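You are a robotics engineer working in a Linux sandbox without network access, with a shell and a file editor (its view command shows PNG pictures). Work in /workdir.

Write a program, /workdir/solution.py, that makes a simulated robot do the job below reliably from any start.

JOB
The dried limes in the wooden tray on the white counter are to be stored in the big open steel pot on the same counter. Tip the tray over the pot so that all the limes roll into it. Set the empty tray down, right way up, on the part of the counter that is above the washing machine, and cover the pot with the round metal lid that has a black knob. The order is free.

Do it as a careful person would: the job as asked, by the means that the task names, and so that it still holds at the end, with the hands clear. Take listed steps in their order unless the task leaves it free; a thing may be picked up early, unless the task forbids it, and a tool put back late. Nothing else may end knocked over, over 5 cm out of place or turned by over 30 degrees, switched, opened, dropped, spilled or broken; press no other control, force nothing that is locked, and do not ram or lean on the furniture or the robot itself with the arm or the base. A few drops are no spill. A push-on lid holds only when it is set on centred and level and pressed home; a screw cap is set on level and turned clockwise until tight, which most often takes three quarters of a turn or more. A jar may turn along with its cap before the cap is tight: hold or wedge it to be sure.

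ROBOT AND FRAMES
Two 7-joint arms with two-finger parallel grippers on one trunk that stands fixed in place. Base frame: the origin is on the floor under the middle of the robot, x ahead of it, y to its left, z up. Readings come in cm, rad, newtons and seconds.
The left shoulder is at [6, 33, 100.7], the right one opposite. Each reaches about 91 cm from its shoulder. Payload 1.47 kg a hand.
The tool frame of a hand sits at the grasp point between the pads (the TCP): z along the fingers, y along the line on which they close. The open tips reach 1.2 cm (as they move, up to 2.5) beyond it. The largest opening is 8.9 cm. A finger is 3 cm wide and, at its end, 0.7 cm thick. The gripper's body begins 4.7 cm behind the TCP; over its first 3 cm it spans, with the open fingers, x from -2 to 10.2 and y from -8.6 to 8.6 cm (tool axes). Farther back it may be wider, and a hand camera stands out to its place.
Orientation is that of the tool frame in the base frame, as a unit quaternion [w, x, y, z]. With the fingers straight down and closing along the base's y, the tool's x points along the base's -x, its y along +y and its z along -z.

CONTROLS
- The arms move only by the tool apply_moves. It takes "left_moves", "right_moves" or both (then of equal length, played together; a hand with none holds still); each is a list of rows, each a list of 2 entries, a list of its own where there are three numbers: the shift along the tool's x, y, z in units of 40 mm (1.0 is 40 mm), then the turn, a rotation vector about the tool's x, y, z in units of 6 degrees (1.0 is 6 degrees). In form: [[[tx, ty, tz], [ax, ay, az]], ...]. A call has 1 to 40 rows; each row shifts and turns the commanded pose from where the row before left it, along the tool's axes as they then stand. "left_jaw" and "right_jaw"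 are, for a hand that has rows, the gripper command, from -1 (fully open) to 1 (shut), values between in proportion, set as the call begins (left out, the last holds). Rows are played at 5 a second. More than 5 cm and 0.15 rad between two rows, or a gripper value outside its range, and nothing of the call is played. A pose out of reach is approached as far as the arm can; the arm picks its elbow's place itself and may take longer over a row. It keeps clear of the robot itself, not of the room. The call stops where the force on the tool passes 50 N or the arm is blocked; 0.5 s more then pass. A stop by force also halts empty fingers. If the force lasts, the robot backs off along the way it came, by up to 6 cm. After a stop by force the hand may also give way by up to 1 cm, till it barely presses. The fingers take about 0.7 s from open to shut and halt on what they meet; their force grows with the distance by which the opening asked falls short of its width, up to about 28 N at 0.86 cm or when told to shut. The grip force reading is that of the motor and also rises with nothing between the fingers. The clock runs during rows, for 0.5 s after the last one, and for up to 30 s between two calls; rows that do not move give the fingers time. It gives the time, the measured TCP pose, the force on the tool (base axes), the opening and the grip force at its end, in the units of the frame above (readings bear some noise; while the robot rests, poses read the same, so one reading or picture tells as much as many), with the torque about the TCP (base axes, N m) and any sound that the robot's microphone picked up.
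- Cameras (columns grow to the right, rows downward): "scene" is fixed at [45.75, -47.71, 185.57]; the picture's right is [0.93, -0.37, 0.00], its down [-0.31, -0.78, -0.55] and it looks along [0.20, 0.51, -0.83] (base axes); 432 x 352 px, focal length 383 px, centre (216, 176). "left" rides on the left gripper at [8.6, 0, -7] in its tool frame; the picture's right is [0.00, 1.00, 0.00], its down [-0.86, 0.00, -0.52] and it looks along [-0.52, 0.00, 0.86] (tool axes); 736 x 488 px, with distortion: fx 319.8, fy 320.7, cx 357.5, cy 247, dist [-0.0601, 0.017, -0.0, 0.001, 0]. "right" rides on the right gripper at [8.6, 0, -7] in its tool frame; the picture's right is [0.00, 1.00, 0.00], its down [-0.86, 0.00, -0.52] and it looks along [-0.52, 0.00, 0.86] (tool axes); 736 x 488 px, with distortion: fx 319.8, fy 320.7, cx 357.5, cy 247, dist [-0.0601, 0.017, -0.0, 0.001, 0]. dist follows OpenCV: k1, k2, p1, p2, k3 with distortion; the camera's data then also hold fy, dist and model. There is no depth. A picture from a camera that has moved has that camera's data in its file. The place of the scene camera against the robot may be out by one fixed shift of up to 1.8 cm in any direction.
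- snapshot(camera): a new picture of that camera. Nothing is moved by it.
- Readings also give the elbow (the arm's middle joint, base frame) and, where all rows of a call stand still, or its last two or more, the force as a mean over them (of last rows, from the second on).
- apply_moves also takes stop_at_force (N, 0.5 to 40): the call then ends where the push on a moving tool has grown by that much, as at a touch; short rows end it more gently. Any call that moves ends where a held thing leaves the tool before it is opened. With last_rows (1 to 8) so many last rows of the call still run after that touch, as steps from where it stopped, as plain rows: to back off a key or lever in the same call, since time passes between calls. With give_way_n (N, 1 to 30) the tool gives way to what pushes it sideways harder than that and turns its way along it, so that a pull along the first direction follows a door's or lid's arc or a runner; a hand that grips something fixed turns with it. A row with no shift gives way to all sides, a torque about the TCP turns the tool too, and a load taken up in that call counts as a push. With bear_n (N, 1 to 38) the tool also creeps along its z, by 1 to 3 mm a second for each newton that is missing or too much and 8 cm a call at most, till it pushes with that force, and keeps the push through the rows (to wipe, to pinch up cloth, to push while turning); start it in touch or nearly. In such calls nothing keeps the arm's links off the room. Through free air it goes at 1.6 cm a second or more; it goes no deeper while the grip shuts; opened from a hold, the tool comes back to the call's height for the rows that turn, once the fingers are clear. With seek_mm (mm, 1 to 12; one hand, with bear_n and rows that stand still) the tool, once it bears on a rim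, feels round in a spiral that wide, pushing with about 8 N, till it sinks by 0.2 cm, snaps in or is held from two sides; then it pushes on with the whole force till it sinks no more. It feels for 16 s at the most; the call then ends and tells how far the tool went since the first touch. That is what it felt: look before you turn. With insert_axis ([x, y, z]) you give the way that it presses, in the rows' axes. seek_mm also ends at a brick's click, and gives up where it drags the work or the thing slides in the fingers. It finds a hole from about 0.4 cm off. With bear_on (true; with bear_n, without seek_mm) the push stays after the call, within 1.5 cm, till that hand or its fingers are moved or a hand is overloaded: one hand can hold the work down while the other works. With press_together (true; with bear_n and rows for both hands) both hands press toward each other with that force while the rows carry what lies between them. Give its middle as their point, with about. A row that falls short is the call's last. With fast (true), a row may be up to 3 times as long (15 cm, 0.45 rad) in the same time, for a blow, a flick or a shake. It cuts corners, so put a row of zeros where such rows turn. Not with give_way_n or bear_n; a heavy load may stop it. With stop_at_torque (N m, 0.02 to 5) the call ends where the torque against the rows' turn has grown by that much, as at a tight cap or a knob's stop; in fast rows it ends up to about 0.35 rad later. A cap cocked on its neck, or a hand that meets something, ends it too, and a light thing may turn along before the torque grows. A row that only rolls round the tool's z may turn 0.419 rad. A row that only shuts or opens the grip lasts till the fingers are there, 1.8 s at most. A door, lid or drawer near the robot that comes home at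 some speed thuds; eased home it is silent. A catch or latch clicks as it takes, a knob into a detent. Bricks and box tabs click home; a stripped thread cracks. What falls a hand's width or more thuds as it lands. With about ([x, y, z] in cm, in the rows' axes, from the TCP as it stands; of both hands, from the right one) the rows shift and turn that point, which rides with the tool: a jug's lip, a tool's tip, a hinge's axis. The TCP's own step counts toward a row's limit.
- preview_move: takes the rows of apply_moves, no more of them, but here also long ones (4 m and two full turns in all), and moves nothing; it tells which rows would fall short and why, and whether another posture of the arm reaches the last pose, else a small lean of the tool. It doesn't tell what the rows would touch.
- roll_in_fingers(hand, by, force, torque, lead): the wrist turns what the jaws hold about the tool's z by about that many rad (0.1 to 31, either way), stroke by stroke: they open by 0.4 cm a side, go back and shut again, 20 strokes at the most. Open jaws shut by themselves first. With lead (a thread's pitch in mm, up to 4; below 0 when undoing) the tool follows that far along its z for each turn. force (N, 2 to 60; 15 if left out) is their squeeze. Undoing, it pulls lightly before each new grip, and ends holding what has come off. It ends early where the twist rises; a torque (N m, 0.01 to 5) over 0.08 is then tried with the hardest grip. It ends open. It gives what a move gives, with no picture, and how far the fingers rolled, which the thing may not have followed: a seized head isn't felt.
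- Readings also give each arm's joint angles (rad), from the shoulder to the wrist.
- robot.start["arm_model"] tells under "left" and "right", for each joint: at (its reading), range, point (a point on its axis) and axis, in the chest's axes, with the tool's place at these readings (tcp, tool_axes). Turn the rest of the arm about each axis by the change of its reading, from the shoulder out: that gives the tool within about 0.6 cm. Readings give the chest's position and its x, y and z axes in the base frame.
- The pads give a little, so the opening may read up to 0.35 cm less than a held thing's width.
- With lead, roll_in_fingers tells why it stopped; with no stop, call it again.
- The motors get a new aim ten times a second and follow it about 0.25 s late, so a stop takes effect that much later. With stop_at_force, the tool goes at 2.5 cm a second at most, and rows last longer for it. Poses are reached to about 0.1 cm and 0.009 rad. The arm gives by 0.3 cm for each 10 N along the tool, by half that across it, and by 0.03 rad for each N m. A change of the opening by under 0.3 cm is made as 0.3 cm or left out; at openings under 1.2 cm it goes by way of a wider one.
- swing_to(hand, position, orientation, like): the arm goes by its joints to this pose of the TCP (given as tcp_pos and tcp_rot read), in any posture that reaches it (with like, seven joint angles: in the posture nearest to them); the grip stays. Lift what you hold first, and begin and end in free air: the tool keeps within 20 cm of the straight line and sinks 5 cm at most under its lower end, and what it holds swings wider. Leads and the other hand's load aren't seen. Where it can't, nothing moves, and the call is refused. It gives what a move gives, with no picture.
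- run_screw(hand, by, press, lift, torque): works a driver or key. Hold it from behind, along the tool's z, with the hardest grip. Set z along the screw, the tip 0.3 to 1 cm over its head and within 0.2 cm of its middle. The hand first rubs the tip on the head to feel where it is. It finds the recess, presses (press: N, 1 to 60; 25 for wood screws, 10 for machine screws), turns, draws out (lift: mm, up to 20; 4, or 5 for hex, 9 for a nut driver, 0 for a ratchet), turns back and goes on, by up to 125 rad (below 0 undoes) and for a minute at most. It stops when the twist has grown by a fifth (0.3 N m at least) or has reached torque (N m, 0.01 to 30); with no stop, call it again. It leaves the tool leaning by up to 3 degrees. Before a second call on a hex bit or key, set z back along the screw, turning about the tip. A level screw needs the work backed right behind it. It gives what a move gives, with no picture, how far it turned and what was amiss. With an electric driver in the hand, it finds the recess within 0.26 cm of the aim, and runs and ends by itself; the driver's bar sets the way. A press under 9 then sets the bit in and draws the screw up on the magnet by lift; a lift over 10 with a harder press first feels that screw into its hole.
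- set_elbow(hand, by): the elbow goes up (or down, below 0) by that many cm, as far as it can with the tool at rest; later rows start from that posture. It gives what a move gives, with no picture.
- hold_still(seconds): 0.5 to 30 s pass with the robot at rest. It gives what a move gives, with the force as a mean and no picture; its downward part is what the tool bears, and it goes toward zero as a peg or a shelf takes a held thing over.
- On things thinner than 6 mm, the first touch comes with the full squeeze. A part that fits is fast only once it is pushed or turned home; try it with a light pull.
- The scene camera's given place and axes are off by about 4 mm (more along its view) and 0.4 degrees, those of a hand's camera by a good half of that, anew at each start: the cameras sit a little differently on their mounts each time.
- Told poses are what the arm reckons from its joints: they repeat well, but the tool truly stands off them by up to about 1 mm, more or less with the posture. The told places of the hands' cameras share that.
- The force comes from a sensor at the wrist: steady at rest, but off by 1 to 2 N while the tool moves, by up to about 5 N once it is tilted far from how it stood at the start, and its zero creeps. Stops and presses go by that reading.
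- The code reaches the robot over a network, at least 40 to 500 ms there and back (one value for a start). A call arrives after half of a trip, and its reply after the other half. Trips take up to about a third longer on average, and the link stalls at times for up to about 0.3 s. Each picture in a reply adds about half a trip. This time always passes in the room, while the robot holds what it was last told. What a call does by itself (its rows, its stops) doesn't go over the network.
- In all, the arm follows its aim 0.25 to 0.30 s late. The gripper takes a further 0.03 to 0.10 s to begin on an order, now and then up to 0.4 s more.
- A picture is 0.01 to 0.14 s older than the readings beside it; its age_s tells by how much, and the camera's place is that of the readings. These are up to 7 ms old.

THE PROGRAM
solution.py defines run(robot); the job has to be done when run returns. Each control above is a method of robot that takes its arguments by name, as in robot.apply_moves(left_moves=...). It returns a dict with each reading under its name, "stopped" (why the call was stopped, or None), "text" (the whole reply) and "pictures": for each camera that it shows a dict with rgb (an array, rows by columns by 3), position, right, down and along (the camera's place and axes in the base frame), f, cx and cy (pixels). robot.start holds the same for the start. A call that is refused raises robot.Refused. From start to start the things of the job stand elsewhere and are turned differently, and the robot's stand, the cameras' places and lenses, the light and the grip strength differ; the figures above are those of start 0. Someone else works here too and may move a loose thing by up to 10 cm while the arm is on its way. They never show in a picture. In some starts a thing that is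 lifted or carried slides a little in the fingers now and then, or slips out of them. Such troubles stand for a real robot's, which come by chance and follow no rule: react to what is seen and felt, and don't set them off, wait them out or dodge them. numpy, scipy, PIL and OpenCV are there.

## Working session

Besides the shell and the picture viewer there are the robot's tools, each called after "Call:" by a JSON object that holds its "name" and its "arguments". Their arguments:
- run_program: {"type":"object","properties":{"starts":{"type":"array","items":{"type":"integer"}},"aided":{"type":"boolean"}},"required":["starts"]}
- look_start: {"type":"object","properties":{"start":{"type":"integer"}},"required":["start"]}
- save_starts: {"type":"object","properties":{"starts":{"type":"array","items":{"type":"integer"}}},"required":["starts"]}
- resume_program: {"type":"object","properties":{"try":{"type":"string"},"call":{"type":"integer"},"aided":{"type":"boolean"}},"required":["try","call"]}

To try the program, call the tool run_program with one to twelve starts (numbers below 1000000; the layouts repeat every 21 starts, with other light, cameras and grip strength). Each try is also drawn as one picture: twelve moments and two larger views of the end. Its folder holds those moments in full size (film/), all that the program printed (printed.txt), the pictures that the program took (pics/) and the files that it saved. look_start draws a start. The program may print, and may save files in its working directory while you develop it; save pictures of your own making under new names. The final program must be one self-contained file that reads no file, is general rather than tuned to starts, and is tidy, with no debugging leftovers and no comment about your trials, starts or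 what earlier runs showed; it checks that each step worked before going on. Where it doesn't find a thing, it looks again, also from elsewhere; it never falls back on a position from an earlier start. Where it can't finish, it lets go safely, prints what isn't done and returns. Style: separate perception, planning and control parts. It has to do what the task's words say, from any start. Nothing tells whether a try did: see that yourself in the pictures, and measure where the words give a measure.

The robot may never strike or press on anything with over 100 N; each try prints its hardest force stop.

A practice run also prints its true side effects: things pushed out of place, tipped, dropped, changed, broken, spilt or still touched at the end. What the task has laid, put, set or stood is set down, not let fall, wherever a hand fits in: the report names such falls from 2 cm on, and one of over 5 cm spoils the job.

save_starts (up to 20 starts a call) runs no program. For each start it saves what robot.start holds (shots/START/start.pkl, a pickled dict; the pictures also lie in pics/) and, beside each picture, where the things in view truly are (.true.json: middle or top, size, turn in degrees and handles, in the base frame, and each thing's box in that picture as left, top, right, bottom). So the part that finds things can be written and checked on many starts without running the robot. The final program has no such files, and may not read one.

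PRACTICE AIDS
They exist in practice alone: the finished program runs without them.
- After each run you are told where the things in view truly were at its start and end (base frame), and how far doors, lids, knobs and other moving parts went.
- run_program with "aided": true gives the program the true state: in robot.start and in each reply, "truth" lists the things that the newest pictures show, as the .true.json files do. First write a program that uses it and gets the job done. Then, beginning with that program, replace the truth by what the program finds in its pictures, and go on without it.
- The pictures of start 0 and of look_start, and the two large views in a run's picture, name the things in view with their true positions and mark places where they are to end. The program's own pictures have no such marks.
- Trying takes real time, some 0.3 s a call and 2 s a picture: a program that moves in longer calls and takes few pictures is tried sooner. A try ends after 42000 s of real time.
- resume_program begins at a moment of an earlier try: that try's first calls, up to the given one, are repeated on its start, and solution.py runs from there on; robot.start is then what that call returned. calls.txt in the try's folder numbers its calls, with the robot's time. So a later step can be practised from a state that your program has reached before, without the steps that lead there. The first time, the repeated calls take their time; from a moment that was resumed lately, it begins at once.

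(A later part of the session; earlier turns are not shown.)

```bash
cd /workdir && cat src/a_head.py src/b_see.py
```

```text
"""Tip the dried limes into the steel pot, set the tray down above the washing machine and cover the pot.

Lengths are in cm, angles in degrees (joints in rad), and poses are 4 x 4 matrices in the base frame.
The file has four parts: perception, planning, control and the steps of the job.
"""
import contextlib
import functools
import itertools
from collections import namedtuple

import cv2
import numpy as np
from scipy.spatial.transform import Rotation

# Sizes of the things. Where they stand is found in the pictures.
COUNTER_Z = 87.5
COUNTER_DEPTH = 50.0
WASHER_HALF_WIDTH = 30.5
WASHER_DOOR_RADIUS = 22.5
POT_RADIUS, POT_RIM_RADIUS, POT_HEIGHT = 11.5, 11.2, 13.0
POT_RIM_Z = COUNTER_Z + POT_HEIGHT
TRAY_HALF = np.array([11.0, 13.5])
TRAY_HEIGHT, TRAY_CORNER, TRAY_FLARE = 4.0, 2.5, 0.5
LID_RADIUS, LID_EDGE_HEIGHT = 11.7, 0.8
KNOB_RADIUS, KNOB_TOP, KNOB_THICKNESS = 1.73, 4.9, 1.0
LIME_RADIUS = 1.5

# The hand, in the tool frame.
FULL_OPENING = 8.87
CAMERA_PLACE = np.array([8.6, 0.0, -7.0])
CAMERA_AXES = np.array([[0.0, 1.0, 0.0], [-0.856, 0.0, -0.517], [-0.517, 0.0, 0.856]]).T
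UP = np.array([0.0, 0.0, 1.0])


class Setback(Exception):
    """A step did not work; the job looks again and goes on from what it sees."""


def turn(axis, degrees):
    matrix = np.eye(4)
    matrix[:3, :3] = Rotation.from_euler(axis, degrees, degrees=True).as_matrix()
    return matrix


def shift(x=0.0, y=0.0, z=0.0):
    matrix = np.eye(4)
    matrix[:3, 3] = x, y, z
    return matrix


def pose_of(position, axes):
    matrix = shift(*position)
    matrix[:3, :3] = axes
    return matrix


def inverse(pose):
    return pose_of(-pose[:3, :3].T @ pose[:3, 3], pose[:3, :3].T)


def moved(pose, offset):
    """The pose shifted along the base axes."""
    return shift(*offset) @ pose


def gap_between(first, second):
    return np.linalg.norm(first[:3, 3] - second[:3, 3])


def level_offset(first, second):
    """The level vector from the first pose to the second."""
    return (second[:3, 3] - first[:3, 3]) * [1, 1, 0]


def unit(vector):
    return vector / (np.linalg.norm(vector) + 1e-9)


def tilt_of(pose):
    return np.degrees(np.arccos(np.clip(pose[2, 2], -1, 1)))


def is_slanted(pose):
    return tilt_of(pose) > 5


def apply(pose, points):
    return np.asarray(points, float) @ pose[:3, :3].T + pose[:3, 3]


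def rotation_between(first, second):
    """Rotation vector (rad), in the first pose's axes, that leads to the second."""
    return Rotation.from_matrix(first[:3, :3].T @ second[:3, :3]).as_rotvec()


def bearing(vector):
    return np.degrees(np.arctan2(vector[1], vector[0]))


def wrapped(degrees, period=360.0):
    return (degrees + period / 2) % period - period / 2


def circle(radius, z=0.0, count=90):
    angles = np.linspace(0, 2 * np.pi, count, endpoint=False)
    return np.column_stack([radius * np.cos(angles), radius * np.sin(angles), np.full(count, z)])


def tray_ring(z, count=120):
    """Evenly spaced points round the tray's wall at a height, in the tray's frame."""
    arcs = circle(TRAY_CORNER, z, 64)[:, :2] @ turn("z", -360 / 128)[:2, :2]
    ring = arcs + np.sign(arcs) * (TRAY_HALF - TRAY_CORNER)
    ring = np.vstack([ring, ring[:1]])
    along = np.r_[0, np.cumsum(np.linalg.norm(np.diff(ring, axis=0), axis=1))]
    stations = np.linspace(0, along[-1], count, endpoint=False)
    ring = np.column_stack([np.interp(stations, along, ring[:, k]) for k in (0, 1)])
    return np.column_stack([ring * (1 - TRAY_FLARE * (1 - z / TRAY_HEIGHT) / TRAY_HALF), np.full(count, z)])


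def box_points(x, y, z, count=2):
    return np.array(list(itertools.product(*(np.linspace(*span, count) for span in (x, y, z)))))


TRAY_RIM, TRAY_FOOT = tray_ring(TRAY_HEIGHT), tray_ring(0.2)

POT_HANDLES = np.array([(side * x, y, -2.1) for side in (-1, 1) for x in (12.2, 13.0, 13.8, 14.65)
                        for y in (np.linspace(-2.6, 2.6, 7) if x > 14 else (-2.7, 2.7))])
POT_HULL = np.vstack([circle(POT_RADIUS), circle(POT_RADIUS, -POT_HEIGHT)])

# ---------------------------------------------------------------------------------------------- perception

Fit = namedtuple("Fit", "pose values support seen")
Washer = namedtuple("Washer", "front middle")
SEARCH_X, SEARCH_Y = (45.0, 112.0), (-65.0, 70.0)
LEANING_Z = POT_RIM_Z - 3.0
NEAR_SPANS = (20, 14, 9, 6, 4, 3, 3)
WHITE = 190.0

# A shape is a list of outlines: stacked rings, and the channel, outward sign and clear strength of their edge.
POT_SHAPE = [(circle(POT_RIM_RADIUS)[None], ("grey", 0, 0.05))]
LID_SHAPE = [(circle(LID_RADIUS, LID_EDGE_HEIGHT)[None], ("grey", 0, 0.05)),
             (np.array([circle(KNOB_RADIUS, z, 30) for z in (KNOB_TOP - 0.1, KNOB_TOP - KNOB_THICKNESS)]),
              ("grey", 1, 0.1))]
TRAY_SHAPE = [(np.array([TRAY_RIM, TRAY_FOOT]), ("brown", -1, 0.012))]


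def light_colour(pixels, default):
    """The median colour of the lighter half of the pixels that are neither black nor overexposed."""
    pixels = pixels[(pixels.max(axis=1) < 250) & (pixels.min(axis=1) > 20)]
    if len(pixels) < 30:
        return default
    return np.median(pixels[pixels.mean(axis=1) >= np.median(pixels.mean(axis=1))], axis=0)


class View:
    """A picture from a hand's camera, with its geometry and a mask of what the fingers leave free.

    White is the colour that the white counter has in this camera; unless given, it is taken from the picture.
    """

    def __init__(self, picture, opening, white=None):
        self.position = np.array(picture["position"], float)
        axes = np.array([picture["right"], picture["down"], picture["along"]], float).T
        self.axes = Rotation.from_matrix(axes).as_matrix()
        self.focal = np.array([picture["f"], picture.get("fy", picture["f"])], float)
        self.centre = np.array([picture["cx"], picture["cy"]], float)
        self.distortion = np.array(picture.get("dist", [0.0] * 5), float)
        self.free = self._free_of_fingers(np.shape(picture["rgb"])[:2], opening)
        rgb = cv2.GaussianBlur(np.asarray(picture["rgb"], np.float32), (0, 0), 0.8)
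        self.white = self._counter_colour(rgb) if white is None else white
        self.rgb = self._balanced(rgb)
        self.grey = np.log(self.rgb.mean(axis=2) + 10)
        red, green, blue = np.moveaxis(self.rgb, 2, 0)
        self.brown = np.minimum(np.minimum(red - green, green - blue) / (red + green + blue + 20), 0.09)

    def _counter_colour(self, rgb):
        counter = Grid(SEARCH_X, SEARCH_Y, COUNTER_Z, cell=1.0).points
        return light_colour(self.sample(rgb, counter)[self.sees(counter)], np.full(3, WHITE))

    def _balanced(self, rgb):
        """Takes out the colour cast and the brightness, going by the surfaces that are as colourless as the counter."""
        pixels = rgb[::4, ::4].reshape(-1, 3)
        colourless = np.ptp(pixels / self.white, axis=1) < 0.14 * np.mean(pixels / self.white, axis=1)
        return (rgb * WHITE / light_colour(pixels[colourless], self.white)).astype(np.float32)

    def _free_of_fingers(self, size, opening):
        free = np.ones(size, np.float32)
        free[-22:] = 0
        half, tip = opening / 2, 2.6 - 1.2 * (opening / FULL_OPENING) ** 2
        finger = box_points((-1.6, 1.6), (half - 0.15, half + 1.1), (tip - 4.5, tip))
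        link = np.vstack([box_points((-1.0, 1.7), (half + 0.1, half + 1.9), (tip - 4.5, tip - 3.2)),
                          box_points((0.0, 1.7), (1.6 + 0.25 * half, 5.0 + 0.5 * half), (-4.6, -4.0))])
        for part, side in itertools.product((finger, link), (-1, 1)):
            pixels = self._pixels((part * [1, side, 1] - CAMERA_PLACE) @ CAMERA_AXES)
            cv2.fillConvexPoly(free, cv2.convexHull(pixels.astype(np.int32)), 0)
        return free

    def _pixels(self, local):
        depth = np.maximum(local[..., 2], 1e-2)
        x, y = np.clip(local[..., 0] / depth, -3, 3), np.clip(local[..., 1] / depth, -3, 3)
        k1, k2, p1, p2, k3 = self.distortion
        r2 = np.minimum(x * x + y * y, 4)
        gain = 1 + k1 * r2 + k2 * r2 ** 2 + k3 * r2 ** 3
        bent = [x * gain + 2 * p1 * x * y + p2 * (r2 + 2 * x * x), y * gain + p1 * (r2 + 2 * y * y) + 2 * p2 * x * y]
        return np.stack(bent, axis=-1) * self.focal + self.centre

    def project(self, points):
        return self._pixels((np.asarray(points, float) - self.position) @ self.axes)

    @staticmethod
    def read(image, pixels, border=cv2.BORDER_REPLICATE):
        pixels = np.atleast_2d(pixels[..., 0]).astype(np.float32), np.atleast_2d(pixels[..., 1]).astype(np.float32)
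        return cv2.remap(image, *pixels, cv2.INTER_LINEAR, borderMode=border)

    def sample(self, image, points):
        return self.read(image, self.project(points))

    def sees(self, points):
        return self.read(self.free, self.project(points), cv2.BORDER_CONSTANT) > 0.99


class Grid:
    """Points on a plane: a level one at a height, or with upright=True the one at that x, over y and z."""

    def __init__(self, first, second, level, cell=0.4, upright=False):
        a, b = np.meshgrid(np.arange(*first, cell), np.arange(*second, cell), indexing="ij")
        c = np.full_like(a, level)
        self.points = np.stack([c, a, b] if upright else [a, b, c], axis=-1)
        self.cell = cell

    def edges(self, view):
        """Edge directions as doubled angles, with a length near 1 at any clear edge."""
        grey = cv2.GaussianBlur(view.sample(view.grey, self.points), (0, 0), 0.7)
        first, second = np.gradient(grey, self.cell)
        seen = cv2.erode(view.sees(self.points).astype(np.uint8), np.ones((5, 5), np.uint8))
        return seen * (first + 1j * second) ** 2 / (first ** 2 + second ** 2 + 0.04 ** 2)

    def match(self, edges, points, normals):
        """For each cell, how much of an outline centred there lies on edges of the right direction."""
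        half = int(np.abs(points).max() / self.cell) + 2
        kernel = np.zeros((2 * half + 1,) * 2, complex)
        cells = np.round(points / self.cell).astype(int) + half
        np.add.at(kernel, tuple(cells.T), (normals[:, 0] + 1j * normals[:, 1]) ** 2 / len(points))
        return sum(cv2.filter2D(part(edges).copy(), -1, part(kernel).copy(), borderType=cv2.BORDER_CONSTANT)
                   for part in (np.real, np.imag))

    def rings(self, view, radius):
        ring = circle(1.0, count=240)[:, :2]
        return self.match(self.edges(view), ring * radius, ring)

    def best(self, score):
        cell = np.unravel_index(np.argmax(score), score.shape)
        return self.points[cell], score[cell]


def disc(radius):
    return cv2.getStructuringElement(cv2.MORPH_ELLIPSE, (2 * int(radius) + 1,) * 2)


def outward_normals(pixels):
    tangent = np.roll(pixels, -1, axis=0) - np.roll(pixels, 1, axis=0)
    normals = tangent[:, ::-1] * [1, -1] / (np.linalg.norm(tangent, axis=1, keepdims=True) + 1e-9)
    return normals * np.sign(np.sum(normals * (pixels - pixels.mean(axis=0))))


def silhouette(view, rings):
    """Of matching points on stacked rings, those that lie outermost in the picture, and the normals there."""
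    pixels = view.project(rings)
    normals = outward_normals(pixels[0])
    outermost = np.argmax(np.sum(pixels * normals, axis=2), axis=0)
    return (outermost, np.arange(len(normals))), normals


def nearest_edges(view, channel, polarity, pixels, normals, span):
    """Offset (px) and strength of the best edge along each normal; polarity is the sign outward, 0 for either."""
    steps = np.arange(-span - 1, span + 1.1, 0.5)
    along = normals[:, ::-1] * [1, -1]
    line = pixels[:, None] + steps[None, :, None] * normals[:, None]
    profile = sum(view.read(channel, line + k * along[:, None]) for k in (-1.5, 0, 1.5)) / 3
    slope = np.gradient(profile, 0.5, axis=1)
    slope = slope * polarity if polarity else np.abs(slope)
    peak = np.argmax((slope * np.exp(-0.5 * (steps / span) ** 2))[:, 1:-1], axis=1) + 1
    before, strength, after = (slope[np.arange(len(peak)), peak + k] for k in (-1, 0, 1))
    fine = np.clip(0.5 * (before - after) / np.minimum(before - 2 * strength + after, -1e-9), -1, 1)
    seen = view.read(view.free, line, cv2.BORDER_CONSTANT).min(axis=1) > 0.99
    return steps[peak] + 0.5 * fine, strength, seen


def outline_errors(view, outline, rings_at, values, span):
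    """For one outline in one view: offsets to the edges, their slopes by the values, edge strength and visibility."""
    channel, polarity, clear_edge = outline
    rings = rings_at(values)
    chosen, normals = silhouette(view, rings)
    pixels = view.project(rings[chosen])
    offsets, strength, seen = nearest_edges(view, getattr(view, channel), polarity, pixels, normals, span)
    slopes = np.column_stack([np.sum((view.project(rings_at(values + nudge)[chosen]) - pixels) * normals, axis=1)
                              for nudge in np.eye(len(values)) * 0.01]) / 0.01
    return offsets, slopes, np.clip(strength / clear_edge, 0, 1), seen


def fit_shape(view, shape, pose_at, stiffness, spans):
    """Adjusts values until the outlines of the shape, put at pose_at(values), lie on edges in the view.

    Each value starts at zero and is drawn back to it with its stiffness.
    """
    stiffness, values = np.array(stiffness, float), np.zeros(len(stiffness))
    for span in spans:
        parts = [outline_errors(view, outline, lambda v: apply(pose_at(v), rings), values, span)
                 for rings, outline in shape]
        offsets, slopes, strength, seen = (np.concatenate(column) for column in zip(*parts))
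        step = np.zeros(len(values))
        for _ in range(6):
            weight = seen * strength / (1 + ((offsets - slopes @ step) / (0.4 * span)) ** 2)
            step = np.linalg.solve((slopes.T * weight) @ slopes + np.diag(stiffness + 2),
                                   (slopes.T * weight) @ offsets - stiffness * values)
        values += step
    agree = seen & (strength > 0.5) & (np.abs(offsets - slopes @ step) < 2.0)
    return Fit(pose_at(values), values, agree.sum() / max(seen.sum(), 1), seen.mean())


def lowest(pose, shape):
    rings, _ = shape[0]
    return apply(pose, rings)[..., 2].min()


def fit_resting(view, shape, guesses, spans, least_support=0.65):
    """Pose of a thing that rests as high as guessed, from the guess that fits best, or None.

    A level guess stays level. The thing's known size corrects the view's scale.
    """
    best, best_support = None, least_support
    for guess in guesses:
        may_turn = [is_slanted(guess), is_slanted(guess), shape is TRAY_SHAPE]
        fit = fit_shape(view, shape, lambda v: shift(*v[:3]) @ guess @ turn("xyz", v[3:] * may_turn), [0] * 6, spans)
        rise = lowest(fit.pose, shape) - lowest(guess, shape)
        if fit.support > best_support and fit.seen > 0.3 and abs(rise) < 1.6:
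            best, best_support = moved(fit.pose, -UP * rise), fit.support
    return best


def fit_fallen(view, shape, tops, height):
    """Pose of a thing of that height that has fallen and leans to some side, from guesses of its top, or None."""
    poses = [top @ turn("z", side) @ turn("y", 35) @ turn("z", -side) @ shift(z=-height)
             for top in tops for side in range(0, 360, 45)]
    guesses = [moved(pose, UP * (COUNTER_Z - lowest(pose, shape))) for pose in poses]
    return fit_resting(view, shape, guesses, (40, 30, *NEAR_SPANS), least_support=0.82)


def handle_scores(view, pots):
    """For each pose of the pot, how much of the better seen of its handles lies on thin dark lines."""
    thin_and_dark = cv2.morphologyEx(view.grey, cv2.MORPH_BLACKHAT, np.ones((15, 15), np.uint8))
    thin_and_dark = cv2.dilate(np.minimum(thin_and_dark / 0.6, 1), np.ones((3, 3), np.uint8))
    handles = np.array([apply(pot, POT_HANDLES) for pot in pots])
    on_lines = view.sample(thin_and_dark, handles) * view.sees(handles)
    return on_lines.reshape(len(pots), 2, -1).mean(axis=2).max(axis=1)


def find_pot(view):
    """Pose of the middle of the open pot's rim, with x along its handles, or None."""
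    grid = Grid(SEARCH_X, SEARCH_Y, POT_RIM_Z)
    guess, score = grid.best(grid.rings(view, POT_RIM_RADIUS))
    pot = fit_resting(view, POT_SHAPE, [shift(*guess)], (6, 4, 3, 2, 2)) if score > 0.45 else None
    if pot is None:
        return None
    turned = [pot @ turn("z", yaw) for yaw in range(-90, 90, 3)]
    return turned[np.argmax(handle_scores(view, turned))]


def pot_stands_at(view, pot):
    """Tells by its handles whether the pot, even if covered, is still there."""
    nearby = [pot @ shift(x, y) @ turn("z", yaw)
              for x, y, yaw in itertools.product((-0.4, 0, 0.4), (-0.4, 0, 0.4), (-3, 0, 3))]
    return handle_scores(view, nearby).max() > 0.75


def knob_contrast(view, grid):
    """How much darker than nearly all of its surround a spot of a knob's size is, at each cell."""
    grey = view.sample(view.grey, grid.points)
    inner = cv2.dilate(grey, disc(1.0 / grid.cell))
    cells = np.round(circle(4.6, count=12)[:, :2] / grid.cell).astype(int)
    around = np.sort([np.roll(grey, tuple(cell), axis=(0, 1)) for cell in cells], axis=0)[2]
    return ((around - inner) * view.sees(grid.points)).astype(np.float32)


def find_lid(view):
    """Pose of the middle of the lid's underside, if it lies on the counter or on the pot or leans on it, or None."""
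    for rest_z in (COUNTER_Z, POT_RIM_Z):
        grid = Grid(SEARCH_X, SEARCH_Y, rest_z + LID_EDGE_HEIGHT)
        darkness = knob_contrast(view, Grid(SEARCH_X, SEARCH_Y, rest_z + KNOB_TOP - 0.4))
        has_knob = np.clip(cv2.dilate(darkness, disc(2)) / 0.5, 0, 1)
        guess, score = grid.best(grid.rings(view, LID_RADIUS) * has_knob)
        lid = fit_resting(view, LID_SHAPE, [shift(*guess[:2], rest_z)], (9, 6, 4, 3, 3)) if score > 0.3 else None
        if lid is not None:
            return lid
    grid = Grid(SEARCH_X, SEARCH_Y, LEANING_Z)
    knob, _ = grid.best(knob_contrast(view, grid))
    return fit_fallen(view, LID_SHAPE, [shift(*knob)], KNOB_TOP)


def fit_tray(view, *guesses):
    return fit_resting(view, TRAY_SHAPE, guesses, NEAR_SPANS)


def wood_patches(view, z):
    """Level poses on the counter under the tray-sized patches of wood that show at a height, both ways round."""
    grid = Grid(SEARCH_X, SEARCH_Y, z)
    wood = ((view.sample(view.brown, grid.points) > 0.04) & view.sees(grid.points)).astype(np.uint8)
    wood = cv2.morphologyEx(wood, cv2.MORPH_OPEN, np.ones((5, 5), np.uint8))
    _, labels, stats, _ = cv2.connectedComponentsWithStats(wood)
    for label in np.flatnonzero(stats[1:, cv2.CC_STAT_AREA] * grid.cell ** 2 > 350) + 1:
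        middle, _, angle = cv2.minAreaRect(grid.points[labels == label][:, :2].astype(np.float32))
        for yaw in (angle, angle + 90):
            yield shift(*middle, COUNTER_Z) @ turn("z", wrapped(yaw - 30, 180) + 30)


def find_tray(view):
    """Pose of the middle of the tray's underside, if it stands or leans right way up on the counter, or None."""
    tray = fit_tray(view, *wood_patches(view, COUNTER_Z + TRAY_HEIGHT - 0.5))
    return fit_fallen(view, TRAY_SHAPE, wood_patches(view, LEANING_Z), TRAY_HEIGHT) if tray is None else tray


def held_tray(view, hand, grip):
    """The hand's pose in the tray's frame, as a view from aside shows it now, or None. The tray may droop."""
    def grip_at(v, droop):
        drooped = shift(*grip[:3, 3]) @ turn("x", -droop) @ shift(*-grip[:3, 3]) @ grip
        return shift(v[2], 0, v[3]) @ drooped @ turn("x", v[0]) @ turn("y", v[1])

    def pose_at(v, droop):
        return moved(hand @ inverse(grip_at(v, droop)), v[4] * unit(hand[:3, 3] - view.position))

    best, best_support = None, 0.55
    for droop in (0, 20, 40):
        fit = fit_shape(view, TRAY_SHAPE, lambda v: pose_at(v, droop), (0, 0, 100, 0, 10), (16, 12, 9, 6, 4, 3, 3))
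        if fit.support > best_support and fit.seen > 0.5 and abs(fit.values[4]) < 3:
            best, best_support = grip_at(fit.values, droop), fit.support + 0.1
    return best


def held_lid(view, hand, grip):
    """The hand's pose in the lid's frame, as the hand's own camera shows it now, or None."""
    def pose_at(v):
        return (hand @ inverse(grip) @ shift(v[0], v[1], v[2] + KNOB_TOP) @ turn("y", v[3]) @ shift(z=-KNOB_TOP))

    fit = fit_shape(view, LID_SHAPE, pose_at, (0, 0, 0, 0), (30, 20, 12, 8, 5, 4, 3))
    return inverse(fit.pose) @ hand if fit.support > 0.55 and fit.seen > 0.2 else None


def lime_evidence(view, tray):
    """How clearly a closed outline of a lime's size shows in the tray; the edges of grain and shadows are open."""
    grid = Grid((-14, 14), (-16.5, 16.5), LIME_RADIUS, cell=0.15)
    points = apply(tray, grid.points)
    slope_x, slope_y = np.gradient(cv2.GaussianBlur(view.sample(view.grey, points), (0, 0), 0.7), grid.cell)
    radii = np.linspace(0.6, 1.4, 9) * LIME_RADIUS / grid.cell
    sides = []
    for x, y, _ in circle(1.0, count=16):
        edge = np.abs(slope_x * x + slope_y * y) - 0.6 * np.abs(slope_y * x - slope_x * y)
        sides.append(np.max([np.roll(edge, (-round(r * x), -round(r * y)), axis=(0, 1)) for r in radii], axis=0))
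    weakest_sides = np.sort(sides, axis=0)[:4].mean(axis=0).astype(np.float32)
    inside = np.all(np.abs(grid.points[..., :2]) < TRAY_HALF - 1.6, axis=-1) & view.sees(points)
    return np.max(cv2.GaussianBlur(weakest_sides, (0, 0), 1.0) * inside)


def pot_holds_limes(view, pot):
    grid = Grid((-10, 10), (-10, 10), LIME_RADIUS - POT_HEIGHT)
    brown = view.sample(view.brown, apply(pot, grid.points)) > 0.04
    return np.sum(brown & (np.linalg.norm(grid.points[..., :2], axis=-1) < 10)) * grid.cell ** 2 > 4


def find_strays(view, washer, hulls):
    """Middles of the limes that lie loose on the counter, outside the outlines of the given sets of points."""
    known = np.zeros(view.grey.shape, np.uint8)
    for hull in hulls:
        cv2.fillConvexPoly(known, cv2.convexHull(view.project(hull).astype(np.int32)), 1)
    loose = (view.brown > 0.045) & (view.grey < np.log(140)) & (cv2.dilate(known, disc(3)) == 0)
    grid = Grid((washer.front, washer.front + COUNTER_DEPTH), (washer.middle - 50, washer.middle + 48),
                COUNTER_Z + LIME_RADIUS, cell=0.2)
    patches = np.pad((view.sample(loose.astype(np.float32), grid.points) > 0.5) & view.sees(grid.points), 1)
    patches = cv2.morphologyEx(patches.astype(np.uint8), cv2.MORPH_CLOSE, disc(1))
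    inset = cv2.distanceTransform(patches, cv2.DIST_L2, 5)[1:-1, 1:-1] * grid.cell
    limes = []
    while inset.max() > 0.6 * LIME_RADIUS:
        middle, radius = grid.best(inset)
        inset[np.linalg.norm(grid.points - middle, axis=-1) < 1.7 * max(radius, LIME_RADIUS)] = 0
        if radius < 1.6 * LIME_RADIUS:
            limes.append(middle)
    return limes


def find_washer(view):
    """The x of the washing machine's front and the y of its middle, from its sides and round door, or None."""
    heights = np.arange(-30.0, 30.0, 0.5)
    sides = np.array([(side * WASHER_HALF_WIDTH, z) for side in (-1, 1) for z in heights])
    best, best_score = None, 0.5
    for front in np.arange(42.0, 72.0, 1.0):
        grid = Grid((-65.0, 75.0), (4.0, COUNTER_Z - 1), front, cell=0.7, upright=True)
        edges = grid.edges(view)
        ring = circle(1.0, count=200)[:, :2]
        score = (grid.match(edges, sides, np.tile([1.0, 0.0], (len(sides), 1)))
                 + grid.match(edges, ring * WASHER_DOOR_RADIUS, ring))
        middle, value = grid.best(score * (np.abs(grid.points[..., 2] - COUNTER_Z / 2) < 6))
        if value > best_score:
            best, best_score = Washer(front, middle[1]), value
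    return best
```

```bash
cd /workdir && cat src/c_plan.py src/d_move.py
```

```text
# ------------------------------------------------------------------------------------------------ planning

ARM_LENGTH, WRIST_TO_TCP, WRIST_OFFSET = 64.9, 24.7, 7.6
HAND_BODY = np.vstack([box_points((-1.5, 1.5), (-2.0, 2.0), (-4.0, 2.5), 3),
                       box_points((-3.5, 3.5), (-6.5, 6.5), (-18.0, -5.0), 6),
                       box_points((7.0, 10.2), (-2.5, 2.5), (-10.0, -5.0), 3)])
TRAY_WALLS = np.vstack([tray_ring(z) for z in (0.0, 2.0, TRAY_HEIGHT)])
TRAY_BODY = np.vstack([TRAY_WALLS] + [tray_ring(0.0) * scale for scale in (0.9, 0.8, 0.6, 0.4, 0.2)])
LID_BODY = np.vstack([circle(LID_RADIUS, 0.5), circle(9.0, 1.5), circle(KNOB_RADIUS, KNOB_TOP, 12)])
SPOUT = np.array([*(TRAY_CORNER * (1 - np.sqrt(0.5)) - TRAY_HALF), TRAY_HEIGHT])
SPOUT_BEARING = -135.0
CARRY_Z, TRAVEL_Z = POT_RIM_Z + 3.0, POT_RIM_Z + 10.0

# The pour, by tilt: its heading against the arm's line to the pot, and how far the spout is past the pot's middle.
POUR_TILTS = [0, 30, 55, 70, 90, 105, 125]
POUR_HEADINGS = [-70, -75, -95, -104, -114, -119, -124]
POUR_REACHES = [-6.0, -4.0, 0.5, 0.5, -1.5, -2.0, -2.0]
POUR_CLEARANCE = 2.0


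class ArmModel:
    """Kinematics of one arm."""

    def __init__(self, start, side):
        model = start["arm_model"][side]
        chest = pose_of(start["chest position"], np.array(start["chest axes"]).T)
        self.zero = np.array(model["at"])
        self.limits = np.array(model["range"]).T + [[0.05], [-0.05]]
        self.points = apply(chest, model["point"])
        self.axes = np.array([unit(chest[:3, :3] @ axis) for axis in model["axis"]])
        self.tool = chest @ pose_of(model["tcp"], Rotation.from_matrix(np.array(model["tool_axes"]).T).as_matrix())
        self.shoulder = apply(chest, [6.0, 33.0 if side == "left" else -33.0, 0.0])

    def forward(self, joints):
        """The tool's pose, and a point on and the direction of each joint's axis."""
        carried, points, axes = np.eye(4), [], []
        for point, axis, angle in zip(self.points, self.axes, joints - self.zero):
            points.append(apply(carried, point))
            axes.append(carried[:3, :3] @ axis)
            rotation = Rotation.from_rotvec(axis * angle).as_matrix()
            carried = carried @ pose_of(point - rotation @ point, rotation)
        return carried @ self.tool, np.array(points), np.array(axes)

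    def working_posture(self, pose):
        """Joint angles for the pose with the elbow up and the wrist unwound."""
        joints = np.array([0.0, -0.5, 0.0, 2.0, 0.0, 0.6, 0.0])
        for _ in range(60):
            tool, points, axes = self.forward(joints)
            error = np.r_[(pose - tool)[:3, 3] / 30, tool[:3, :3] @ rotation_between(tool, pose)]
            if np.linalg.norm(error) < 1e-3:
                break
            jacobian = np.vstack([np.cross(axes, tool[:3, 3] - points).T / 30, axes.T])
            step = jacobian.T @ np.linalg.solve(jacobian @ jacobian.T + 2e-3 * np.eye(6), error)
            joints = np.clip(joints + step * min(1, 0.4 / np.abs(step).max()), *self.limits)
        return joints

    def spare_reach(self, *poses):
        """How far the arm is from being stretched out, at the worst of the poses."""
        poses = np.array(poses)
        wrist = poses[:, :3, 3] - WRIST_TO_TCP * poses[:, :3, 2] - self.shoulder
        along = np.sum(wrist * poses[:, :3, 2], axis=1)
        across = np.sqrt(np.maximum(np.sum(wrist ** 2, axis=1) - along ** 2, 0))
        return ARM_LENGTH - np.hypot(along, across - WRIST_OFFSET).max()

    def bearing_to(self, pose):
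        return bearing(pose[:3, 3] - self.shoulder)


def subdivided(poses, step, turn_step=6.0):
    """Waypoints from the first pose through the others, no farther apart than the steps."""
    waypoints = []
    for here, goal in zip(poses, poses[1:]):
        offset, rotation = (goal - here)[:3, 3], rotation_between(here, goal)
        count = int(max(np.linalg.norm(offset) / step, np.degrees(np.linalg.norm(rotation)) / turn_step)) + 1
        for share in np.arange(1, count + 1) / count:
            axes = here[:3, :3] @ Rotation.from_rotvec(rotation * share).as_matrix()
            waypoints.append(pose_of(here[:3, 3] + offset * share, axes))
    return waypoints


def hand_pose(position, heading, lean):
    """Fingers leaning from straight down toward the heading and closing level, with the camera on top."""
    return shift(*position) @ turn("z", heading) @ turn("y", -lean) @ turn("x", 180)


def viewpoint(eye, heading, lean):
    return hand_pose(eye, heading, lean) @ shift(*-CAMERA_PLACE)


def at_height(pose, z):
    return moved(pose, UP * (z - pose[2, 3]))


def levelled(pose):
    return shift(*pose[:3, 3]) @ turn("z", bearing(pose[:3, 0]))


def facing(model, pose):
    """The place and the slant of the pose, turned along the arm's line to it."""
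    slant = Rotation.from_rotvec(unit(np.cross(UP, pose[:3, 2])) * tilt_of(pose), degrees=True)
    return pose_of(pose[:3, 3], slant.as_matrix()) @ turn("z", model.bearing_to(pose))


def pot_clearance(points, pot):
    """Least distance from the points to the pot's wall and handles."""
    local = apply(inverse(pot), points)
    to_wall = np.hypot(np.hypot(local[:, 0], local[:, 1]) - POT_RIM_RADIUS, np.maximum(local[:, 2], 0)).min() - 0.3
    return min(to_wall, np.linalg.norm(local[:, None] - POT_HANDLES, axis=2).min() - 0.6)


def shaft_clearance(points, pot):
    """The same for points that go straight up or down past the pot; below zero if one is over it."""
    local = apply(inverse(pot), points)[:, :2]
    return min(np.linalg.norm(local, axis=1).min() - POT_RADIUS,
               np.linalg.norm(local[:, None] - POT_HANDLES[:, :2], axis=2).min() - 0.6)


def sidestep(points, pot, wanted):
    """The level shift away from the pot after which the points can go straight up."""
    away = unit((points.mean(axis=0) - pot[:3, 3]) * [1, 1, 0])
    return next((away * length for length in np.arange(0, 7, 0.5)
                 if shaft_clearance(points + away * length, pot) >= wanted), away * 7)


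def tipped_tray(tilt, height):
    """The tray tipped by its spout corner, in a frame at the middle of the pot's rim with x along the pour."""
    return (shift(np.interp(tilt, POUR_TILTS, POUR_REACHES), 0, height) @ turn("y", tilt)
            @ turn("z", -SPOUT_BEARING) @ shift(*-SPOUT))


@functools.cache
def spout_heights():
    """For each tilt, the least height of the spout over the rim at which the tray stays clear of the pot."""
    def clear(tilt, height):
        return pot_clearance(apply(tipped_tray(tilt, height), TRAY_BODY), turn("z", 90)) >= POUR_CLEARANCE

    tilts = np.arange(0.0, POUR_TILTS[-1] + 1, 5)
    return tilts, [next((h + 0.25 for h in np.arange(7, -4.6, -0.25) if not clear(tilt, h)), -4.5) for tilt in tilts]


class Pour:
    """Tray poses that tip it over the pot, headed so that the arm has reach to spare."""

    def __init__(self, model, pot, grip):
        def spare_reach(extra):
            return model.spare_reach(*(turned_tray @ grip for turned_tray in self._poses(extra, POUR_TILTS + [40])))

        self.frame = facing(model, pot)
        self.extra = max(range(-24, 25, 4), key=lambda extra: min(2.5, spare_reach(extra)) - 0.02 * abs(extra))
        self.spare_reach = spare_reach(self.extra)

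    def _poses(self, extra, tilts):
        return [self.frame @ turn("z", extra + np.interp(tilt, POUR_TILTS, POUR_HEADINGS))
                @ tipped_tray(tilt, np.interp(tilt, *spout_heights())) for tilt in tilts]

    def path(self, first, last, step=1.0):
        return self._poses(self.extra, np.linspace(first, last, int(abs(last - first) / step) + 1))


def end_grips(model, tray, pot):
    """Poses of the hand in the tray's frame, astride its left end wall at several places, best first."""
    def spare_reach(grip):
        return min(1.0, model.spare_reach(tray @ grip, moved(tray @ grip, UP * 12)), Pour(model, pot, grip).spare_reach)

    for along in (-0.5, -3.5, 2.0, -5.5):
        yield max((hand_pose((along, TRAY_HALF[1] - 0.25, 3.3), 0, lean) for lean in (25, 32, 39, 46, 53)),
                  key=spare_reach)


def side_grips(model, tray, pot):
    """Poses of the hand in the tray's frame, astride its near side wall, in reach and clear of the pot."""
    upright = hand_pose(tray[:3, 3], model.bearing_to(tray), 35)
    for along in (-1.0, -4.0, -7.0):
        grips = [hand_pose((0.25 - TRAY_HALF[0], along, 3.3), heading, lean)
                 for heading in (-90, 90) for lean in (5, 15, 25)]
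        for grip in sorted(grips, key=lambda grip: np.linalg.norm(rotation_between(upright, tray @ grip))):
            hand = tray @ grip
            if model.spare_reach(hand, moved(hand, UP * 12)) > 1.0 and pot_clearance(apply(hand, HAND_BODY), pot) > 1.0:
                yield grip
                break


def distance_to_tray(tray, point):
    outside = np.abs(apply(inverse(tray), point)[:2]) - (TRAY_HALF - TRAY_CORNER)
    return np.linalg.norm(np.maximum(outside, 0)) - TRAY_CORNER


def overhang(tray, washer):
    """How far the tray stands out over the washing machine's sides or front."""
    x, y, _ = apply(tray, TRAY_RIM).T
    return max(np.abs(y - washer.middle).max() - WASHER_HALF_WIDTH, washer.front - x.min(), 0)


def tray_place(model, grip, pot, washer, obstacles, blocked):
    """The free place in reach at which most of the tray is over the washing machine, or None.

    Obstacles are pairs of a point and the radius that has to stay free round it; blocked places are not tried again.
    """
    places = []
    for yaw, half_depth, half_width in ((0, *TRAY_HALF), (90, *TRAY_HALF[::-1])):
        for x in np.arange(washer.front + half_depth + 4, washer.front + COUNTER_DEPTH - half_depth - 6, 1.5):
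            for y in np.arange(half_width + 2 - WASHER_HALF_WIDTH, WASHER_HALF_WIDTH, 0.5):
                share_outside = max(0, abs(y) + half_width - WASHER_HALF_WIDTH) / half_width
                places.append((share_outside + 0.006 * abs(x - washer.front - 20), x, washer.middle + y, yaw))
    for _, x, y, yaw in sorted(places):
        tray = shift(x, y, COUNTER_Z) @ turn("z", yaw)
        if (distance_to_tray(tray, pot[:3, 3]) > POT_RADIUS + 2.5
                and all(distance_to_tray(tray, point) > radius for point, radius in obstacles)
                and all(np.linalg.norm(tray[:3, 3] - point) > 5 for point in blocked)
                and model.spare_reach(tray @ grip, moved(tray @ grip, UP * 17)) > 1.5
                and shaft_clearance(apply(tray, TRAY_RIM), pot) > 2.5
                and pot_clearance(apply(tray @ grip, HAND_BODY), pot) > 3.0):
            return tray
    return None


def grip_slip(first, second):
    """How far the tray's wall has sunk out of the fingers, and how far it has turned in them."""
    return second[2, 3] - first[2, 3], np.degrees(np.linalg.norm(rotation_between(first, second)))


def pinch(lean, height):
    """Pose of the hand round a small thing at the origin, with the pads' low corners at that height."""
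    return hand_pose([0.5, 0, height] - apply(hand_pose((0, 0, 0), 0, lean), [-1.5, 0, 2.3]), 0, lean)


def knob_grip(model, *places):
    """Pose of the hand in the lid's frame, leaning just enough to reach all the places."""
    def spare_reach(grip):
        return model.spare_reach(*(moved(facing(model, place) @ grip, UP * height)
                                   for place in places for height in (0, 5)))

    grips = (pinch(lean, KNOB_TOP - 1.8) for lean in range(55, 76, 4))
    return max(grips, key=lambda grip: min(spare_reach(grip), 2.5))


def lime_grip(model, lime, pot, obstacles):
    """Pose of the hand round a lime on the counter, clear of the pot and the obstacles' points, or None."""
    place = facing(model, shift(lime[0], lime[1], COUNTER_Z))
    open_hand = np.vstack([HAND_BODY, box_points((-1.5, 1.5), (-3.3, 3.3), (-2.0, 2.3), 3)])
    options = itertools.product(range(-90, 91, 15), range(10, 66, 11))
    for heading, lean in sorted(options, key=lambda option: abs(option[0]) + option[1]):
        hand = place @ turn("z", heading) @ pinch(lean, 0.5)
        points = np.vstack([apply(moved(hand, UP * height), open_hand) for height in (0, 4, 8)])
        if (model.spare_reach(hand, at_height(hand, TRAVEL_Z)) > 1.0 and pot_clearance(points, pot) > 0.5
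                and np.linalg.norm(points[:, None] - obstacles, axis=2).min() > 0.8):
            return hand
    return None


# ------------------------------------------------------------------------------------------------- control

STILL = [[0.0, 0.0, 0.0], [0.0, 0.0, 0.0]]


class Arm:
    """One arm with its latest readings, and whether it is meant to be holding something."""

    def __init__(self, robot, side):
        self.robot, self.side = robot, side
        self.model = ArmModel(robot.start, side)
        self.holding, self.white = False, None
        self._note(robot.start)

    def _note(self, reply):
        w, x, y, z = reply[self.side + "_tcp_rot"]
        self.pose = pose_of(reply[self.side + "_tcp_pos"], Rotation.from_quat([x, y, z, w]).as_matrix())
        self.joints = np.array(reply[self.side + "_joint angles"])
        self.opening = reply[self.side + "_gripper_width"]
        self.stopped = reply.get("stopped")
        if self.holding and self.opening < 0.12:
            self.holding = False
            raise Setback(f"what the {self.side} hand held has slipped out")

    def _play(self, rows, **options):
        for first in range(0, len(rows), 40):
            moves = {self.side + "_moves": np.array(rows[first:first + 40]).tolist()}
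            self._note(self.robot.apply_moves(**moves, **options))
            if self.stopped:
                break

    def _follow(self, waypoints, **options):
        self._play([[(inverse(here) @ goal)[:3, 3] / 4, np.degrees(rotation_between(here, goal)) / 6]
                    for here, goal in zip([self.pose] + waypoints, waypoints)], **options)

    def _jaw(self, opening):
        return {} if opening is None else {self.side + "_jaw": float(np.clip(1 - 2 * opening / FULL_OPENING, -1, 1))}

    def move(self, *poses, step=3.0, turn_step=6.0, opening=None):
        """Goes through the poses on straight lines, and makes sure that it has arrived.

        Near a singular posture the joints may lag and end the call; the rest is then tried once more at half the pace.
        """
        waypoints = subdivided([self.pose, *poses], step, turn_step)
        self._follow(waypoints, **self._jaw(opening))
        if self.stopped and "blocked" in self.stopped:
            reached = np.argmin([gap_between(self.pose, waypoint) for waypoint in waypoints])
            self._follow(subdivided([self.pose, *waypoints[reached:]], step / 2, turn_step / 2))
        if self.stopped or not self.is_at(poses[-1]):
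            raise Setback(f"the {self.side} hand did not get where it was sent ({self.stopped or 'out of reach'})")

    def feel(self, offset, force, step=0.45):
        """Moves by the offset until a touch of that force; tells whether there was one."""
        self._follow(subdivided([self.pose, moved(self.pose, offset)], step), stop_at_force=force)
        return bool(self.stopped)

    def wait(self, rows=3):
        self._play([STILL] * rows)

    def open(self, opening):
        self.holding = False
        self._play([STILL] * 3, **self._jaw(opening))

    def shut(self, least, most):
        """Shuts the fingers; tells whether they hold something of a width in that range."""
        self._play([STILL] * 5, **self._jaw(0))
        self.holding = least <= self.opening <= most
        return self.holding

    def swing(self, pose):
        """Goes to the pose by the joints, ending in the working posture."""
        x, y, z, w = Rotation.from_matrix(pose[:3, :3]).as_quat().tolist()
        self._note(self.robot.swing_to(hand=self.side, position=pose[:3, 3].tolist(), orientation=[w, x, y, z],
                                       like=self.model.working_posture(pose).tolist()))

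    def travel(self, pose, opening=None):
        """Takes the hand to the pose over the top of everything on the counter."""
        if self.pose[2, 3] < TRAVEL_Z - 1:
            self._follow(subdivided([self.pose, at_height(self.pose, TRAVEL_Z)], 3.0))
        if pose[2, 3] < TRAVEL_Z:
            self.move(at_height(pose, TRAVEL_Z), pose, opening=opening)
        elif not self.is_at(pose) or (opening is not None and abs(opening - self.opening) > 0.3):
            self.move(pose, opening=opening)

    def is_wound_up(self):
        return np.abs(self.joints - self.model.working_posture(self.pose)).max() > 0.6

    def is_at(self, pose):
        return gap_between(self.pose, pose) < 1.2 and np.linalg.norm(rotation_between(self.pose, pose)) < 0.07

    def look(self):
        view = View(self.robot.snapshot(camera=self.side)["pictures"][self.side], self.opening, self.white)
        self.white = view.white
        return view
```

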